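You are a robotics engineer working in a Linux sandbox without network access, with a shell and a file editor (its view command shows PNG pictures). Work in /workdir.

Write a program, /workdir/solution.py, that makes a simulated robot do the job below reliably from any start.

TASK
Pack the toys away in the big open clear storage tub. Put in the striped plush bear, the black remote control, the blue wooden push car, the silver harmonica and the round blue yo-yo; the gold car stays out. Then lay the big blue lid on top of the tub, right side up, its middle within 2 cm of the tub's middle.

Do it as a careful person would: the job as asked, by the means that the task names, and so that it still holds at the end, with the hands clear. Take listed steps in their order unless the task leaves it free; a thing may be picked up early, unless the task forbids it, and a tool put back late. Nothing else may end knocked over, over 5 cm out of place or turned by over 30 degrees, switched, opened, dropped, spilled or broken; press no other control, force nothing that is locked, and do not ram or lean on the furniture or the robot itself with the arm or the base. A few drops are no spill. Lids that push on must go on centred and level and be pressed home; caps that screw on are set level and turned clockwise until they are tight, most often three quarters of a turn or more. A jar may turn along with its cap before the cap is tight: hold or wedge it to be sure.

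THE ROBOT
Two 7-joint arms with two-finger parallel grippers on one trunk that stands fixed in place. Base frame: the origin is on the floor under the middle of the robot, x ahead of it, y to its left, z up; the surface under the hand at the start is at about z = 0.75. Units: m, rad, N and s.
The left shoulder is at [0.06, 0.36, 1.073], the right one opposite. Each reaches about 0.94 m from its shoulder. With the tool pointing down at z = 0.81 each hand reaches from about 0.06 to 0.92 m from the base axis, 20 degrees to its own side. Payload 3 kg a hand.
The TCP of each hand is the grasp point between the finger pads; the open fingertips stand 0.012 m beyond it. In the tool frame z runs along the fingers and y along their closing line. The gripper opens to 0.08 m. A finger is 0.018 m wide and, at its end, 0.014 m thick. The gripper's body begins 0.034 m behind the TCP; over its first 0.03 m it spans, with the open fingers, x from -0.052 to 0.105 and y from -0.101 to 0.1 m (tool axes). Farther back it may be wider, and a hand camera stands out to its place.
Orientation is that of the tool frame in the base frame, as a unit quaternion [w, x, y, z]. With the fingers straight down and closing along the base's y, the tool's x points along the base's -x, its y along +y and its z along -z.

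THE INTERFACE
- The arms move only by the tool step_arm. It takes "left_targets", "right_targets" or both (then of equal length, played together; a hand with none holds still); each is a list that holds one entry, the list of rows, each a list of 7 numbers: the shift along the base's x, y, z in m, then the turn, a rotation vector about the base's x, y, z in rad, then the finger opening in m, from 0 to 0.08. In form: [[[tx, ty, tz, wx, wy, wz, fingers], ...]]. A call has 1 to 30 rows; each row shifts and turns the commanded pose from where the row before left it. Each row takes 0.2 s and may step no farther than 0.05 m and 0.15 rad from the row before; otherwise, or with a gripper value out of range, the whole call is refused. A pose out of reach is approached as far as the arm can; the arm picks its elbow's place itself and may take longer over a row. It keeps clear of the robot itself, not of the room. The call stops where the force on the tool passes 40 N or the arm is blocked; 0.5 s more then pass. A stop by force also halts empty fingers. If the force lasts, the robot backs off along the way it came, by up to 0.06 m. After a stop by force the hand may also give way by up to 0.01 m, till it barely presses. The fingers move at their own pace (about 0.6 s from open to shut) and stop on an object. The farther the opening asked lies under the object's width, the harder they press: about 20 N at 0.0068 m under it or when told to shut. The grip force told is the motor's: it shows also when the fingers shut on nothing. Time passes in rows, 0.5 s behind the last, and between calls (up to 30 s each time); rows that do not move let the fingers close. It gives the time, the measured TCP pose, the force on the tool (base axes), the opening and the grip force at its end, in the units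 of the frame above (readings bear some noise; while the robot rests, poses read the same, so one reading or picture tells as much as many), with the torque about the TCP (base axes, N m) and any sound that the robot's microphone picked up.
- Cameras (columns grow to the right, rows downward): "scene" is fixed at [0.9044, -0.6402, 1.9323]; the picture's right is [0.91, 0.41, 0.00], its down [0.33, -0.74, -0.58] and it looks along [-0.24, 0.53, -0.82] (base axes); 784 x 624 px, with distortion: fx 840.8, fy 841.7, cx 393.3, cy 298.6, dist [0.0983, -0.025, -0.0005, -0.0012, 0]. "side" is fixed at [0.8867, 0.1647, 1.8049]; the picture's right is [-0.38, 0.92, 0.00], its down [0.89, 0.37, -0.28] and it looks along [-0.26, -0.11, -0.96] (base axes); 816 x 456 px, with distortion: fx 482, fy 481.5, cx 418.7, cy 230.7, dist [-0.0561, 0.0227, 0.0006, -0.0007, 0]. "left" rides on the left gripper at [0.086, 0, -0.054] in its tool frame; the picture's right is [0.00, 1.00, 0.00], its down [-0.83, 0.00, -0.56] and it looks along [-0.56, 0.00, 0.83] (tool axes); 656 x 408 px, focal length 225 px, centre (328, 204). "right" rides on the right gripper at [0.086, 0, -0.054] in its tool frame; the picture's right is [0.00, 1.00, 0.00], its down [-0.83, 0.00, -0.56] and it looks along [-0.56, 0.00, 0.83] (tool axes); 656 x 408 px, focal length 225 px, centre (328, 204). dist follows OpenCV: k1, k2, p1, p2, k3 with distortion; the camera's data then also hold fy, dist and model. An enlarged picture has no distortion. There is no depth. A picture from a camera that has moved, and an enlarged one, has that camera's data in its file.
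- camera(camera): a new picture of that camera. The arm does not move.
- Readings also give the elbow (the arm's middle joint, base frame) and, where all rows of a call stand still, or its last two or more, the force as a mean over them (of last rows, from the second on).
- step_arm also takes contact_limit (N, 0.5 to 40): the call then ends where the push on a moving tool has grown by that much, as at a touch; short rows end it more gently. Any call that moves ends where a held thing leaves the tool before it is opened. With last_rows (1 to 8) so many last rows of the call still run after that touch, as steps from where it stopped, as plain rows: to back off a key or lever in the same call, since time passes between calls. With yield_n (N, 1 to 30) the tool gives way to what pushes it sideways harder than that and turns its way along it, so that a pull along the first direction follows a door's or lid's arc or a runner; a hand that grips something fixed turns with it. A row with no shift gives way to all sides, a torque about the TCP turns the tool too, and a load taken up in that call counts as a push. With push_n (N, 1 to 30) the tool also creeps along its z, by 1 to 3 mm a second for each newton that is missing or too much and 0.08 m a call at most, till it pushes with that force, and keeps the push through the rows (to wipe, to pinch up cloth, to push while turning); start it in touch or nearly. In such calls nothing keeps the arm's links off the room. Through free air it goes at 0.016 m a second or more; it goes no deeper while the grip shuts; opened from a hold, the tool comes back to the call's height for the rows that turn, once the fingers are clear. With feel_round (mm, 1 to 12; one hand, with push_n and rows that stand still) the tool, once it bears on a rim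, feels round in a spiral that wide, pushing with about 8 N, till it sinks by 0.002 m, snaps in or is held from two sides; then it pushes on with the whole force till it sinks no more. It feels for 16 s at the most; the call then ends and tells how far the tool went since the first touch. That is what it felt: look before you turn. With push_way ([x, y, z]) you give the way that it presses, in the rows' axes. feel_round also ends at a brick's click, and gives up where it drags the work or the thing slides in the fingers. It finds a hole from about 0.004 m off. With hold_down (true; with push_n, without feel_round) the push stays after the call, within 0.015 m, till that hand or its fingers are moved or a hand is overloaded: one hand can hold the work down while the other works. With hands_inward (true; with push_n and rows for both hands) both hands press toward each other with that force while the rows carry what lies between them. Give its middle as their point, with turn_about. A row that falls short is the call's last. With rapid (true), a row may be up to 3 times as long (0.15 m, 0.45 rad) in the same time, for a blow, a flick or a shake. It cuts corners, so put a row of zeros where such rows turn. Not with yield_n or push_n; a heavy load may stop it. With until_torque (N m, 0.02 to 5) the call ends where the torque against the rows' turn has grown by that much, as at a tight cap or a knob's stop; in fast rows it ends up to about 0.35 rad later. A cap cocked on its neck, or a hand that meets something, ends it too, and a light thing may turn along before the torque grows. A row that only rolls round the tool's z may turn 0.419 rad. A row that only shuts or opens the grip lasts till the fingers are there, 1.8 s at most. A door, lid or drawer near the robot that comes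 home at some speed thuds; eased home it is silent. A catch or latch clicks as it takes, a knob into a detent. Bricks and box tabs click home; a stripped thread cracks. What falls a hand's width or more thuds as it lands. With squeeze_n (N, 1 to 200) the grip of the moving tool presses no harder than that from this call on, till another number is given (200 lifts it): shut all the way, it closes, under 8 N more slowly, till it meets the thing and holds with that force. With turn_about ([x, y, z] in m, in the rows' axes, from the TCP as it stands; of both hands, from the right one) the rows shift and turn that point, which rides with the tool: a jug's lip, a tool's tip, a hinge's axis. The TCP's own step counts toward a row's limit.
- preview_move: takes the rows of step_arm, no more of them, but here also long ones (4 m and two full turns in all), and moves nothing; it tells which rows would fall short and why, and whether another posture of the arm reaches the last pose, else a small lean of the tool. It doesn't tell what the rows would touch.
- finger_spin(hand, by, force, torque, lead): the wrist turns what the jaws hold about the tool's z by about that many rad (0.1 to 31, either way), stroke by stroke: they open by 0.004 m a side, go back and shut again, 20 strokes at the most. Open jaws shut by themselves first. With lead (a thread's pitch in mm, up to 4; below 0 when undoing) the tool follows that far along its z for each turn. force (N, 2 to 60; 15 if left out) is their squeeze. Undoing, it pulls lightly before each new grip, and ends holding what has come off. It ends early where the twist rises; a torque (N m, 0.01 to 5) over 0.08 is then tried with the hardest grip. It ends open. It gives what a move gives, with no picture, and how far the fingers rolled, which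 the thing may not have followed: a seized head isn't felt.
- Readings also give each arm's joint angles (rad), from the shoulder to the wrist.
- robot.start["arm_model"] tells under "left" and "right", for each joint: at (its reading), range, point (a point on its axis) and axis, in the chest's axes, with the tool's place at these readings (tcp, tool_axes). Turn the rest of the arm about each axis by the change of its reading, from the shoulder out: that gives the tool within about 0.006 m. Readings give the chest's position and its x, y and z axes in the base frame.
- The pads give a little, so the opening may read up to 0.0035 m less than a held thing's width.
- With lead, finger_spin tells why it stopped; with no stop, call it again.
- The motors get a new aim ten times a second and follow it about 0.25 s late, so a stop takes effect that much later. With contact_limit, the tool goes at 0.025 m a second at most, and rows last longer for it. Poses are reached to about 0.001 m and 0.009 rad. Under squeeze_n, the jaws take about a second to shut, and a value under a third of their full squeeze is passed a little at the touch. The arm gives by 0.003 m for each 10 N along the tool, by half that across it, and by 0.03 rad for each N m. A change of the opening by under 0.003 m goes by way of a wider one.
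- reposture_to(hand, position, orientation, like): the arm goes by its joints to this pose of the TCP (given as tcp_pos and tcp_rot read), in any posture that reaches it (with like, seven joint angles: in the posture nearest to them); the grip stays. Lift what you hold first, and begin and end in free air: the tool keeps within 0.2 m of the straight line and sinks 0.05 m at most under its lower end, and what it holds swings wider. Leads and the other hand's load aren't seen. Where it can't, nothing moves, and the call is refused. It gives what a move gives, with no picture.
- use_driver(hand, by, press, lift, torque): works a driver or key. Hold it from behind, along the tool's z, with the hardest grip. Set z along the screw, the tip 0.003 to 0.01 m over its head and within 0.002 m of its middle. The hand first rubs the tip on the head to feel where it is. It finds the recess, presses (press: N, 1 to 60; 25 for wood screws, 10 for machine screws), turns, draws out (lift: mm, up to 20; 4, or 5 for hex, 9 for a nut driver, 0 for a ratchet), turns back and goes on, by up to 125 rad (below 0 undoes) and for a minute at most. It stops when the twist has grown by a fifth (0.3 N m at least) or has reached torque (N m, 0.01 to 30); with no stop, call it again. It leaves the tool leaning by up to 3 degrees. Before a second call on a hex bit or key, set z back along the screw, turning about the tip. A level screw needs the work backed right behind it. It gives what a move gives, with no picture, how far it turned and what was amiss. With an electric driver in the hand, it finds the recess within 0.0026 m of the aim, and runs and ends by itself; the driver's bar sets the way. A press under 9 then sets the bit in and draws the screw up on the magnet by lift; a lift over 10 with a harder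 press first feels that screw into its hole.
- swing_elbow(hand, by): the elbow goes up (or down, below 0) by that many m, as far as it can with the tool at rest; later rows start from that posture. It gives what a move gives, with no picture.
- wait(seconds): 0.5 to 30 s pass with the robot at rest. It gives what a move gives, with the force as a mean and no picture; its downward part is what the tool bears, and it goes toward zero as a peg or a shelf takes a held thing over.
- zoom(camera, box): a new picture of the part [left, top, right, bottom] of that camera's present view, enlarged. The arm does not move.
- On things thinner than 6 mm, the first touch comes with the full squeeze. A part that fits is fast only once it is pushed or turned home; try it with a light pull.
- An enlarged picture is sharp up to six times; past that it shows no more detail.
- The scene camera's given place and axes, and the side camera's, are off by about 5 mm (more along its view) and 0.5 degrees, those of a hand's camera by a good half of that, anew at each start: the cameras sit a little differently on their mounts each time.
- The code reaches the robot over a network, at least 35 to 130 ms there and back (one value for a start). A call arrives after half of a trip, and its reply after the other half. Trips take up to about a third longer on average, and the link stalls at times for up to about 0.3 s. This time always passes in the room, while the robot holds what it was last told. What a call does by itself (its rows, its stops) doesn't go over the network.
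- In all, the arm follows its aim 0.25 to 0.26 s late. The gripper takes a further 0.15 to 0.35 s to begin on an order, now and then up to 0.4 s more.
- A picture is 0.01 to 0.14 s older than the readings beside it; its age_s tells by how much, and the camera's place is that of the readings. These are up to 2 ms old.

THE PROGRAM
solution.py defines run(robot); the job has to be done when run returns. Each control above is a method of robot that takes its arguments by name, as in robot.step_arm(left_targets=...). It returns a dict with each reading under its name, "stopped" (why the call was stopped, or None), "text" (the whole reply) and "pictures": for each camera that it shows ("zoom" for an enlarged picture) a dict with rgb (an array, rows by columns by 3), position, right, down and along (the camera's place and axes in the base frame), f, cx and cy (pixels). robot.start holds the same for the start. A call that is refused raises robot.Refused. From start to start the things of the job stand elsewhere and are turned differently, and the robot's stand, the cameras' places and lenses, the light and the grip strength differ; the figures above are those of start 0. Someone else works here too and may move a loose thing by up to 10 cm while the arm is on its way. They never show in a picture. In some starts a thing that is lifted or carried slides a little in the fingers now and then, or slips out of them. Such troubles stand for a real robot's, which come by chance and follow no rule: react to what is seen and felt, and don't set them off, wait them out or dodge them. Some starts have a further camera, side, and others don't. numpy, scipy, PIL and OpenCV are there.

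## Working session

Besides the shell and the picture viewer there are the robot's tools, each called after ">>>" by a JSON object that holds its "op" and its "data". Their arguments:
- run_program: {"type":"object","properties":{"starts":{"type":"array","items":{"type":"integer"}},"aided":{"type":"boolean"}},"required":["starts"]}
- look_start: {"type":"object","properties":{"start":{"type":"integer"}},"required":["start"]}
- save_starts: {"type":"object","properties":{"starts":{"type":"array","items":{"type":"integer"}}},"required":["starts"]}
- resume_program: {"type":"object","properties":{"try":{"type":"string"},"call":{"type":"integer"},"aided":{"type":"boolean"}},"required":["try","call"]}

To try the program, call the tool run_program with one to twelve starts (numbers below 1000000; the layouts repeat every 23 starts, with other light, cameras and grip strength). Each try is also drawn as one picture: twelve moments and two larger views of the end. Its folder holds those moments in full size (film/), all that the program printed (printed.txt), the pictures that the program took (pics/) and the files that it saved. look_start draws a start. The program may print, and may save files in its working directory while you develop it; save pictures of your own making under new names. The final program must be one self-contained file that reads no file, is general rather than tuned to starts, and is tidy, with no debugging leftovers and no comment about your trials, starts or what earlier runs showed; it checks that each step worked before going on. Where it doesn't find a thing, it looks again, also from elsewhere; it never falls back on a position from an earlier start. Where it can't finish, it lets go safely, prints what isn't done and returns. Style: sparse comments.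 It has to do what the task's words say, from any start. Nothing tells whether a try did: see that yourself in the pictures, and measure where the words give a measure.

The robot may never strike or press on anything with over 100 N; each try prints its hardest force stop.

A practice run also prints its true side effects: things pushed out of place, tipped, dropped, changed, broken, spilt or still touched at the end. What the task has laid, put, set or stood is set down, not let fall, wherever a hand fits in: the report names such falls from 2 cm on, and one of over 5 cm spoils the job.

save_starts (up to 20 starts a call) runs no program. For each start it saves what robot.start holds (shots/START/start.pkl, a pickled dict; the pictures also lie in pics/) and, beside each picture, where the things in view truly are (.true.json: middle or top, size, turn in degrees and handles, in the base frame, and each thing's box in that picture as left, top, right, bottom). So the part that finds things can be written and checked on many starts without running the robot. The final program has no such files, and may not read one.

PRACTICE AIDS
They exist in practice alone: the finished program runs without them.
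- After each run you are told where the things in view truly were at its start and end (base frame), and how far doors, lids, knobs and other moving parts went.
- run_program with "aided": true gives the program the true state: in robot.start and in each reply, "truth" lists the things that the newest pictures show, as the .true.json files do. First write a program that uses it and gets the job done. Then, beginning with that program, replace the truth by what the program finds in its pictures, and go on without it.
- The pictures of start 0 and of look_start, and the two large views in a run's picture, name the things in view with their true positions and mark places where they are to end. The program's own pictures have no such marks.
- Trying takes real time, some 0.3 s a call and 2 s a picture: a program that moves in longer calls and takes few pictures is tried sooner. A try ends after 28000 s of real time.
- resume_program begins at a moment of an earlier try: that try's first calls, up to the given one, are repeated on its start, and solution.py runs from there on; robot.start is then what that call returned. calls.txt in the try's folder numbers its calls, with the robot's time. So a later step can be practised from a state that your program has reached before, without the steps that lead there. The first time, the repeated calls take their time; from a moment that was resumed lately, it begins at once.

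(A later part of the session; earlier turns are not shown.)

```bash
cd /workdir; cat src/e_arm.py src/f_world.py
```

```text
# ---------------------------------------------------------------- moving

TRAVEL = TABLE + 0.22
UPPER_ARM, FOREARM = 0.3266, 0.3928


def plain_posture(side, tool):
    """Joint angles, roughly, with the elbow upright between shoulder and wrist."""
    x, y, z = reach = wrist_of(side, tool) - SHOULDER[side]
    span = min(np.linalg.norm(reach), WRIST_REACH)
    raised = np.arccos((span ** 2 + UPPER_ARM ** 2 - FOREARM ** 2) / (2 * span * UPPER_ARM))
    bent = np.arccos((span ** 2 - UPPER_ARM ** 2 - FOREARM ** 2) / (2 * FOREARM * UPPER_ARM))
    shoulder, elbow = np.arctan2(np.hypot(x, y), z) - raised - 14.6 * DEG, bent + 26.7 * DEG
    wrist = np.pi - shoulder - elbow - np.arcsin(tool[:2, 2] @ unit(reach[:2]))
    s = SIDES[side]
    return np.array([-s * np.arctan2(y, x), shoulder, 0, elbow, 0, wrist, s * lean_and_yaw(side, tool)[2] - np.pi / 4])


class Arms:
    """Straight, guarded moves of the two hands, and their latest readings."""

    def __init__(self, robot):
        self.robot, self.reading = robot, robot.start
        self.aim = {side: self.pose(side) for side in SIDES}
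        self.opening = dict.fromkeys(SIDES, OPEN)

    def pose(self, side):
        pose = shift(*self.reading[f"{side}_tcp_pos"])
        pose[:3, :3] = Rotation.from_quat(np.roll(self.reading[f"{side}_tcp_rot"], -1)).as_matrix()
        return pose

    def width(self, side):
        return self.reading[f"{side}_width"]

    def holds(self, side):
        self.reading = self.robot.wait(seconds=0.5)
        return self.opening[side] == 0 and self.width(side) > 0.005

    def rows(self, side, waypoints, stride):
        rows, here = [], self.aim[side]
        for goal in waypoints:
            start, end = (np.r_[pose[:3, 3], np.hstack(lean_and_yaw(side, pose)[:2])] for pose in (here, goal))
            change = end - start
            swing = np.linalg.norm(change[3:6]) + abs(change[6])
            count = int(np.ceil(max(np.linalg.norm(change[:3]) / stride, swing / min(0.14, 5 * stride), 1)))
            pace = np.ones(count) if count < 3 else np.r_[0.3, 0.7, np.ones(count), 0.6, 0.3, 0.15]
            for part in np.cumsum(pace) / pace.sum():
                state = start + part * change
                there = shift(*state[:3]) @ turn(*state[3:6]) @ turn(z=state[6]) @ DOWN
                step = np.r_[there[:3, 3] - here[:3, 3], rotvec(there @ np.linalg.inv(here)), self.opening[side]]
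                rows.append(step.tolist())
                here = there
        return rows

    def follow(self, routes, stride, **options):
        """Move each hand along its waypoints until a stop; gives how far it ended from the last."""
        rows = {side: self.rows(side, route, stride) for side, route in routes.items()}
        count = max(map(len, rows.values()))
        for side in rows:
            rows[side] += [[0.0] * 6 + [float(self.opening[side])]] * (count - len(rows[side]))
        for first in range(0, count, 30):
            targets = {f"{side}_targets": [rows[side][first:first + 30]] for side in rows}
            self.reading = self.robot.step_arm(**targets, **options)
            if self.reading["stopped"]:
                break
        misses = []
        for side, route in routes.items():
            off = np.linalg.inv(self.pose(side)) @ route[-1]
            misses.append(max(np.linalg.norm(off[:3, 3]), 0.1 * np.linalg.norm(rotvec(off))))
            self.aim[side] = self.pose(side) if self.reading["stopped"] or misses[-1] > 0.006 else route[-1]
        return max(misses)

    def go_both(self, routes, stride=0.04):
        if self.follow(routes, stride) > 0.012 or self.reading["stopped"]:
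            raise Halt(self.reading["stopped"] or "the arm fell short")

    def go(self, side, *waypoints, stride=0.04):
        self.go_both({side: waypoints}, stride)

    def feel(self, side, goal, force=2.5):
        """Creep toward the goal until a touch; gives the way that is left."""
        self.aim[side] = self.pose(side)
        return self.follow({side: [goal]}, 0.004, contact_limit=force)

    def set_fingers(self, side, opening, squeeze=200):
        self.opening[side] = opening
        self.follow({side: [self.aim[side]]}, 0.04, squeeze_n=squeeze)

    def route(self, side, goal):
        """Up, across at a height that clears the tub, and down."""
        here = self.aim[side]
        if gap(here, goal) < 0.012 and np.abs(here - goal)[:3, :3].max() < 0.12:
            return [goal]
        return [at_height(pose, TRAVEL) for pose in (here, goal) if pose[2, 3] < TRAVEL - 0.005] + [goal]

    def unwind(self, side):
        """Bring a drifted elbow upright, since the arm cannot stretch out from such a posture."""
        if abs(self.reading[f"{side}_joint angles"][2]) < 0.4:
            return
        self.follow({side: [at_height(self.aim[side], max(self.aim[side][2, 3], TRAVEL + 0.03))]}, 0.04)
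        pose = self.pose(side)
        with suppress(self.robot.Refused):
            self.reading = self.robot.reposture_to(
                hand=side, position=pose[:3, 3].tolist(), like=plain_posture(side, pose).tolist(),
                orientation=np.roll(Rotation.from_matrix(pose[:3, :3]).as_quat(), 1).tolist())
            self.aim[side] = pose

    def travel(self, goals):
        """Take the empty hands to these poses, opening them on the way."""
        for side in goals:
            self.unwind(side)
            self.opening[side] = OPEN
        self.go_both({side: self.route(side, goal) for side, goal in goals.items()})

    def park(self, side):
        rest = shift(0.52, 0.6 * SIDES[side], TABLE + 0.33) @ DOWN
        if gap(self.aim[side], rest) > 0.02:
            self.travel({side: rest})

    def reach(self, side, goal):
        self.park(OTHER[side])
        self.travel({side: goal})


# ---------------------------------------------------------------- keeping track

# Camera places for the left hand, mirrored for the right: x, y, height, heading and slant.
TOURS = (((0.40, 0.24, 0.36, 0, 12), (0.58, 0.36, 0.30, -75, 26), (0.62, 0.20, 0.32, -5, 32), (0.56, 0.44, 0.36, 0, 20)),
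         ((0.66, 0.34, 0.32, 0, 24), (0.52, 0.17, 0.36, -15, 14), (0.34, 0.30, 0.34, -40, 14), (0.42, 0.50, 0.38, 15, 14)))
FOUND, SEEN = 0.52, 0.4


def vantage(side, point, aside):
    """A pose for looking down on a point, as steeply as the reach allows."""
    out = point[:2] - SHOULDER[side][:2]
    heading, height = np.arctan2(out[1], out[0]), np.clip(point[2] - TABLE + 0.26, 0.31, 0.37)
    for slant in np.arange(8, 60, 4) * DEG:
        place = apply(shift(*point) @ turn(z=heading), (-0.31 * np.tan(slant - 8 * DEG), aside, 0))
        tool = looking_from(*place[:2], height, heading, slant)
        if reachable(side, tool, 0.02):
            break
    return tool


def drift(a, b):
    """The farthest that any point of a thing lies apart between two sightings."""
    if a.shape is not b.shape:
        return np.inf
    return np.linalg.norm(apply(a.pose, a.shape.hull) - apply(b.pose, a.shape.hull), axis=1).max()


class World:
    """What is known of the things, and the looks that keep it up to date."""

    def __init__(self, robot, arms):
        self.robot, self.arms = robot, arms
        self.mounts = {}
        self.tub = self.clutter = None
        self.mapped = False
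        self.things, self.lost = {}, {}
        self.vacated = []
        self.inspection = None

    def lose(self, item, point):
        self.things.pop(item, None)
        self.lost[item] = point

    def put(self, item, thing):
        self.lost.pop(item, None)
        self.things[item] = thing

    def in_tub(self, point, margin=0.0):
        return squircle_norm(self.tub, point[..., :2]) < TUB_WALL + margin

    def packed(self, but=None):
        return {item: thing for item, thing in self.things.items()
                if item in TOYS and item is not but and self.in_tub(thing.middle)}

    def blue_toys(self):
        return [self.things[toy] for toy in (CAR, YOYO) if toy in self.things]

    def over_tub(self, but=None):
        """What may hide the tub or a toy in it."""
        lid = self.things.get(LID)
        return list(self.packed(but).values()) + ([lid] if lid and lid.top > TABLE + 0.05 else [])

    def obstacles(self, but):
        relief = self.clutter.with_tub(self.tub)
        for item, thing in self.things.items():
            if item is not but:
                relief = relief.with_thing(thing)
        return relief

    def surround(self, item):
        others = [thing for other, thing in self.things.items() if other is not item and other is not LID]
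        if item is LID or item in self.packed():
            return Surround(others)
        return Surround(others + [Sighting(TUB, self.tub)], self.clutter)

    def shoot(self, side):
        picture = self.robot.camera(camera=side)["pictures"][side]
        return View(side, picture, self.arms.width(side), self.mounts.get(side, np.eye(4)))

    def look_over(self, point, side=None):
        side = side or ("left" if point[1] > 0 else "right")
        views = []
        for aside in (-0.06, 0.06):
            self.arms.reach(side, vantage(side, point, aside))
            views.append(self.shoot(side))
        return views

    def survey(self):
        """Look over the whole table, and again from elsewhere, until all is found."""
        for number, tour in enumerate(TOURS * 2):
            views = []
            for x, y, height, heading, slant in tour:
                self.arms.travel({side: looking_from(x, s * y, height, s * heading * DEG, slant * DEG)
                                  for side, s in SIDES.items()})
                views += map(self.shoot, SIDES)
            if not self.find_tub(views):
                continue
            if not self.mounts:
                self.calibrate(views)
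            if number > 1 or not self.mapped:
                self.clutter, self.mapped = map_clutter(views), False
            for item in (LID, BEAR, CAR, YOYO, REMOTE, HARMONICA):
                if item not in self.things:
                    self.find(item, views)
            if len(self.things) > len(TOYS):
                if not self.mapped:
                    self.clutter, self.mapped = map_clutter(views, [*self.things.values(), Sighting(TUB, self.tub)]), True
                return
        missing = ["tub"] if self.tub is None else [item.name for item in (*TOYS, LID) if item not in self.things]
        raise GiveUp("these are not to be seen: " + ", ".join(missing))

    def calibrate(self, views):
        """Find how the cameras sit on their mounts, from these views and steep ones of the empty tub."""
        steep = [view for side in SIDES for view in self.look_over(self.tub[:3, 3], side)]
        before = self.tub
        if self.find_tub(steep):
            self.tub, self.mounts, _ = fit_tub(steep + views * int(gap(before, self.tub) < 0.012), self.tub, calibrate=True)

    def move_tub(self, tub):
        if self.tub is not None:
            tub = on_table(*tub[:2, 3], yaw_of(self.tub) + wrap(yaw_of(tub) - yaw_of(self.tub), np.pi / 2))
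            for thing in self.packed().values():
                thing.pose = tub @ np.linalg.inv(self.tub) @ thing.pose
        self.tub = tub

    def track_tub(self, views, hiders=()):
        """Tells whether the tub is still seen about where it was. A single view is trusted only for a clear move."""
        tub, _, share = fit_tub(views, self.tub, [*hiders, *self.over_tub()])
        seen = share > 0.7 or share > 0.4 and gap(tub, self.tub) < 0.006
        if seen and (len(views) > 1 or gap(tub, self.tub) > 0.006):
            self.move_tub(tub)
        return seen

    def find_tub(self, views, hiders=()):
        if self.tub is not None and self.track_tub(views, hiders):
            return True
        fits = [fit_tub(views, guess, hiders) for guess in guess_tub(views)]
        tub, _, share = max(fits, key=lambda fit: fit[2], default=(None, None, 0))
        if share > 0.55:
            self.move_tub(tub)
        return share > 0.55

    def find(self, item, views):
        """Search these views for a thing outside the tub."""
        surround = self.surround(item)
        allowed = (PLAN[..., 0] > 0.2) & (np.abs(PLAN[..., 1]) < 0.7)
        if item is not LID:
            taken = self.clutter
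            for thing in surround.things:
                taken = taken if thing.shape is TUB else taken.with_thing(thing)
            allowed &= (taken.at(PLAN) == 0) & ~self.in_tub(PLAN, 0.008)
        misses = sum(np.linalg.norm(PLAN - place[:2], axis=2) < 0.03 for other, place in self.vacated if other is item)
        allowed &= misses < (2 if self.mapped else 1)
        may_lean = item is LID and item in self.lost
        thing = find_thing(views, item, surround, allowed, (0.0, 0.05, LID_SEAT) if may_lean else (0.0,))
        if thing and may_lean:
            lid = fit_lid(views, thing, self.blue_toys())
            if lid.score > thing.score - 0.02 and (lid.tilt > 2 * DEG or max(lid.top, thing.top) > TABLE + 0.02):
                thing = lid
        if thing and thing.score > FOUND:
            self.put(item, thing)
        return item in self.things

    def recheck(self, item, side):
        """The thing as this hand sees it now, near where it was."""
        thing = self.things[item]
        matcher = Matcher([self.shoot(side)], thing, self.surround(item))
        best = matcher.fit(thing, FLAT)
        if self.arms.aim[side][2, 3] > thing.top + 0.03 and thing.tilt < DEG:
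            other = matcher.fit_any(item, thing)
            best = other if other.score > best.score + 0.015 else best
        return matcher.scored(best)

    def inspect(self):
        """Measure the tub and what lies in it or on it."""
        lid = self.things.get(LID)
        if lid and (self.in_tub(lid.middle) or lid.bottom > TABLE + 0.07):
            return self.inspect_lid(lid)
        views = self.look_over(self.tub[:3, 3])
        if not self.find_tub(views):
            return self.survey()
        if self.inspection:
            for view, earlier in zip(views, self.inspection[0]):
                # Steel has the colour of the tub's floor, so there it shows only as a change.
                new = novelty(view, earlier, self.tub @ np.linalg.inv(self.inspection[1]))
                view.paints.update({colour: view.paints[colour] * new for colour in ("steel", "steel flank")})
        for toy in TOYS[::-1]:
            if toy in self.packed() or toy in self.lost and self.in_tub(self.lost[toy], 0.1):
                self.find_inside(toy, views)
        if HARMONICA in self.things and HARMONICA not in self.packed():
            self.inspection = views, self.tub

    def inspect_lid(self, lid):
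        lid = fit_lid(self.look_over(lid.middle), lid, self.blue_toys())
        if lid.score < FOUND:
            return self.lose(LID, lid.middle)
        self.put(LID, lid)
        # The lid lies this low only with the rim in its groove, and then it shows where the tub is.
        if lid.tilt < 2 * DEG and abs(lid.pose[2, 3] - TABLE - LID_SEAT) < 0.003:
            self.move_tub(lid.pose)

    def find_inside(self, toy, views):
        surround = Surround(self.over_tub(toy))
        fits = []
        if toy in self.things:
            matcher = Matcher(views, self.things[toy], surround)
            if matcher.whole < 0.6:
                return
            fits.append(matcher.scored(matcher.fit(self.things[toy], LOOSE)))
        if not fits or fits[0].score < FOUND:
            fits.append(find_thing(views, toy, surround, self.in_tub(PLAN), (TUB_FLOOR, 0.04)))
        best = max(filter(None, fits), key=lambda fit: fit.score, default=None)
        if best and best.score > SEEN:
            self.put(toy, best)

    def refresh(self):
        """Look for what was lost round where it was last, then in the tub, then everywhere."""
        if self.tub is None:
            self.survey()
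        for item, point in list(self.lost.items()):
            self.find(item, self.look_over(point))
        self.inspect()
        if self.lost:
            self.vacated += self.lost.items()
            self.survey()
```

```bash
cd /workdir; cat src/g_job.py; ls dev
```

```text
# ---------------------------------------------------------------- the job

class Job:
    def __init__(self, robot):
        self.arms = Arms(robot)
        self.world = World(robot, self.arms)
        self.grasp = None
        self.tried = []
        self.tries, self.draws, self.repacks = Counter(), Counter(), Counter()
        self.unsighted = set()

    def undone(self):
        """The toys that are not in the tub below its rim, and the lid unless it lies level and centred on top."""
        world = self.world
        done = [toy for toy, thing in world.packed().items() if thing.top < TABLE + TUB_HEIGHT - 0.004 or self.repacks[toy] > 1]
        lid = world.things.get(LID)
        if lid and gap(lid.pose, world.tub) < 0.011 and abs(lid.pose[2, 3] - TABLE - LID_SEAT) < 0.014 and lid.tilt < 6 * DEG:
            done.append(LID)
        return [item for item in (*TOYS, LID) if item not in done]

    def work(self):
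        """Pack the toys in their order, leaving one for later only if it resists, then lay the lid on."""
        trouble = "it does not come right"
        for _ in range(45):
            try:
                self.world.refresh()
                undone = self.undone()
                if not undone:
                    return
                item = min(undone, key=lambda item: (item is LID, self.tries[item] // 6))
                self.tries[item] += 1
                if self.tries[item] > 11:
                    break
                self.cover() if item is LID else self.pack(item)
            except Halt as halt:
                trouble = str(halt)
                self.recover()
        raise GiveUp(trouble)

    def recover(self):
        """Set down what is still held where it was taken from, and lift the hand."""
        if not self.grasp:
            return
        arms, side, home = self.arms, self.grasp.side, self.grasp.tool
        with suppress(Halt):
            arms.park(OTHER[side])
            if arms.holds(side) and gap(arms.aim[side], home) > 0.012:
                arms.go(side, *arms.route(side, shift(z=0.06) @ home), stride=0.02)
        if arms.holds(side):
            arms.feel(side, at_height(arms.aim[side], home[2, 3]))
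        self.let_go(self.grasp.opening)

    def let_go(self, opening):
        arms, side, self.grasp = self.arms, self.grasp.side, None
        arms.set_fingers(side, opening)
        here = arms.aim[side]
        arms.follow({side: [at_height(here, max(here[2, 3] + 0.03, TABLE + 0.15))]}, 0.015)

    def take(self, item, grasp):
        """Lower the hand round the thing, watching that it stays put, and grip it. Gives the grasp as made."""
        arms, world, side = self.arms, self.world, grasp.side
        self.tried.append(grasp.tool)
        for confirmed in (False, True):
            arms.reach(side, shift(z=0.1) @ grasp.tool)
            thing, seen = world.things[item], world.recheck(item, side)
            if seen.score < SEEN or gap(seen.pose, thing.pose) > 0.015:
                world.lose(item, thing.middle)
                raise Halt(f"the {item.name} is not where it was")
            world.things[item] = seen
            if drift(thing, seen) > 0.02:
                raise Halt(f"the {item.name} lies otherwise")
            grasp = self.grasp = replace(grasp, tool=seen.pose @ np.linalg.inv(thing.pose) @ grasp.tool)
            arms.opening[side] = grasp.opening
            arms.go(side, shift(z=0.06) @ grasp.tool)
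            if arms.feel(side, grasp.tool, 3.5) > grasp.grip.leeway:
                world.lose(item, seen.middle)
                raise Halt(f"the fingers do not get round the {item.name}")
            if confirmed:
                break
            late = world.recheck(item, side)
            if late.score > 0.35 and drift(seen, late) < 0.014:
                break
            self.let_go(grasp.opening)
        arms.set_fingers(side, 0.0, 10 if grasp.grip.risk else 200)
        world.lose(item, seen.middle)
        if not -(0.05 if item.soft else 0.009) < arms.width(side) - grasp.grip.width < 0.007:
            raise Halt(f"the {item.name} is not gripped")
        return grasp

    def pack(self, toy):
        world = self.world
        thing = world.things[toy]
        self.repacks[toy] += toy in world.packed()
        others = world.obstacles(toy)
        options = grasps(toy, thing, others, self.tried)
        plan = plan_stow(toy, thing, options, Packer(world.tub, world.packed(toy)))
        draw = None
        if not plan or self.draws[toy] < 2 and (plan[0].cost > 3 or plan[1].cost > 0.045 or plan[1].fall > 0.018):
            draw = plan_draw(thing, options, others, world.tub)
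        if draw and (not plan or np.linalg.norm(draw[1]) > 0.015):
            grasp = self.take(toy, draw[0])
            if thing.shape.round and grasp.grip.x > 0.008:
                self.deepen(toy, grasp)
            self.draw(toy, grasp, *draw[1:])
        elif plan:
            self.stow(toy, thing.shape, self.take(toy, plan[0]), plan[1])
        else:
            world.lose(toy, thing.middle)
            raise Halt(f"there is no way to grip the {toy.name}")

    def carry(self, item, *waypoints, stride):
        """Move what is held, noting where it is in case it slips."""
        side = self.grasp.side
        try:
            self.arms.go(side, *waypoints, stride=stride)
        finally:
            self.world.lose(item, (self.arms.pose(side) @ self.grasp.held)[:3, 3])

    def deepen(self, toy, grasp):
        """A round thing pinched short of its middle squirts out when lifted, so slide it in and grip it again."""
        arms, side = self.arms, grasp.side
        short = (grasp.tool - grasp.tool @ grasp.held)[:2, 3]
        self.carry(toy, shift(*0.75 * short) @ grasp.tool, stride=0.006)
        arms.set_fingers(side, grasp.opening)
        arms.go(side, grasp.tool, stride=0.006)
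        arms.set_fingers(side, 0.0, 20)
        if not arms.holds(side):
            raise Halt(f"the {toy.name} is not gripped")

    def draw(self, toy, grasp, move, lift):
        """Shift the toy to where it can be gripped better."""
        goal = shift(*move) @ grasp.tool
        self.carry(toy, shift(z=lift) @ grasp.tool, at_height(goal, grasp.tool[2, 3] + lift), stride=0.012)
        self.arms.feel(grasp.side, shift(z=-0.002) @ goal)
        self.let_go(grasp.opening)
        self.draws[toy] += 1

    def doubt_tub(self, item):
        """What is held can hide the tub, so put it down for a proper look, but only once."""
        if item not in self.unsighted:
            self.unsighted.add(item)
            raise Halt("the tub is not where it was")

    def stow(self, toy, shape, grasp, stow):
        arms, world, side = self.arms, self.world, grasp.side
        high = TABLE + 0.14 + grasp.grip.z
        self.carry(toy, at_height(grasp.tool, high), at_height(stow.tool, high), stride=0.03)
        for margin in (0.0, 0.004, 0.008):
            held = Sighting(shape, arms.pose(side) @ grasp.held)
            if not world.track_tub([world.shoot(side)], [held]):
                self.doubt_tub(toy)
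            stow = Packer(world.tub, world.packed(), margin).best(toy, shape, grasp)
            if not stow:
                break
            self.carry(toy, at_height(stow.tool, high - 0.01), stride=0.02)
            left = arms.feel(side, shift(z=-0.001) @ stow.tool)
            if not arms.holds(side):
                raise Halt(f"the {toy.name} slipped")
            if left < 0.009 + 2 * margin:
                self.let_go(release_opening(toy, grasp.grip))
                world.put(toy, Sighting(shape, stow.rest))
                return
            self.carry(toy, at_height(arms.aim[side], high), stride=0.02)
        raise Halt(f"there is no room for the {toy.name}")

    def cover(self):
        arms, world = self.arms, self.world
        lying = world.things[LID].pose
        grasp, seat = plan_lid(lying, world.tub, world.obstacles(LID), self.tried)
        grasp = self.take(LID, grasp)
        side, other = grasp.side, OTHER[grasp.side]
        level, over = (pose @ np.linalg.inv(grasp.held) for pose in (on_table(*lying[:2, 3], yaw_of(lying)), world.tub @ seat))
        self.carry(LID, *(at_height(tool, TRAVEL) for tool in (grasp.tool, level, over)), stride=0.02)
        x, y = world.tub[:2, 3] + (-0.03, 0.29 * SIDES[other])
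        arms.travel({other: looking_from(x, y, 0.33, SIDES[side] * 80 * DEG, 52 * DEG)})
        # The lid sags from the fingers; the other hand's camera shows how to level it.
        held = grasp.held
        for above in (0.07, 0.02, -0.003):
            view, tool = world.shoot(other), arms.pose(side)
            lid = fit_held_lid(view, tool, held)
            if lid.score < SEEN:
                raise Halt("the lid is not in the hand")
            if above < 0.05:
                world.track_tub([view], [lid])
            elif not world.find_tub([view], [lid]):
                self.doubt_tub(LID)
            held = np.linalg.inv(tool) @ lid.pose
            goal = shift(z=above) @ world.tub @ seat @ np.linalg.inv(held)
            if above > 0:
                self.carry(LID, goal, stride=0.009)
        if arms.feel(side, goal, 3) > 0.018:
            raise Halt("the lid does not go down on the tub")
        self.let_go(0.03)
        world.put(LID, Sighting(LID_SHAPE, world.tub @ seat))
        world.track_tub([world.shoot(other)])


def run(robot):
    job = Job(robot)
    try:
        job.work()
    except (GiveUp, robot.Refused) as trouble:
        job.recover()
        print(f"Stopped, because {trouble}. Not in place:", ", ".join(item.name for item in job.undone()))
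    for side in SIDES:
        with suppress(Halt):
            job.arms.park(side)
aid1.py
aid2.py
base.py
brief.sh
build.sh
data.py
dist.py
e1.pkl
e1.py
e10.py
e11.py
e12.py
e13.py
e14.py
e15.py
e2.py
e3.py
e4.py
e5.py
e6.py
e7.py
e8.py
e9.py
ed.py
geo.py
gmm.py
labels.py
lib.py
m13.pkl
m14.pkl
mont.py
mounts.pkl
old_job.py
px.pkl
sol.py
sol_012.py
src_twohand
src_v1b
t_find.py
t_hand.py
t_near.py
t_pack.py
t_tub.py
tr.py
truthpose.py
v1.py
```

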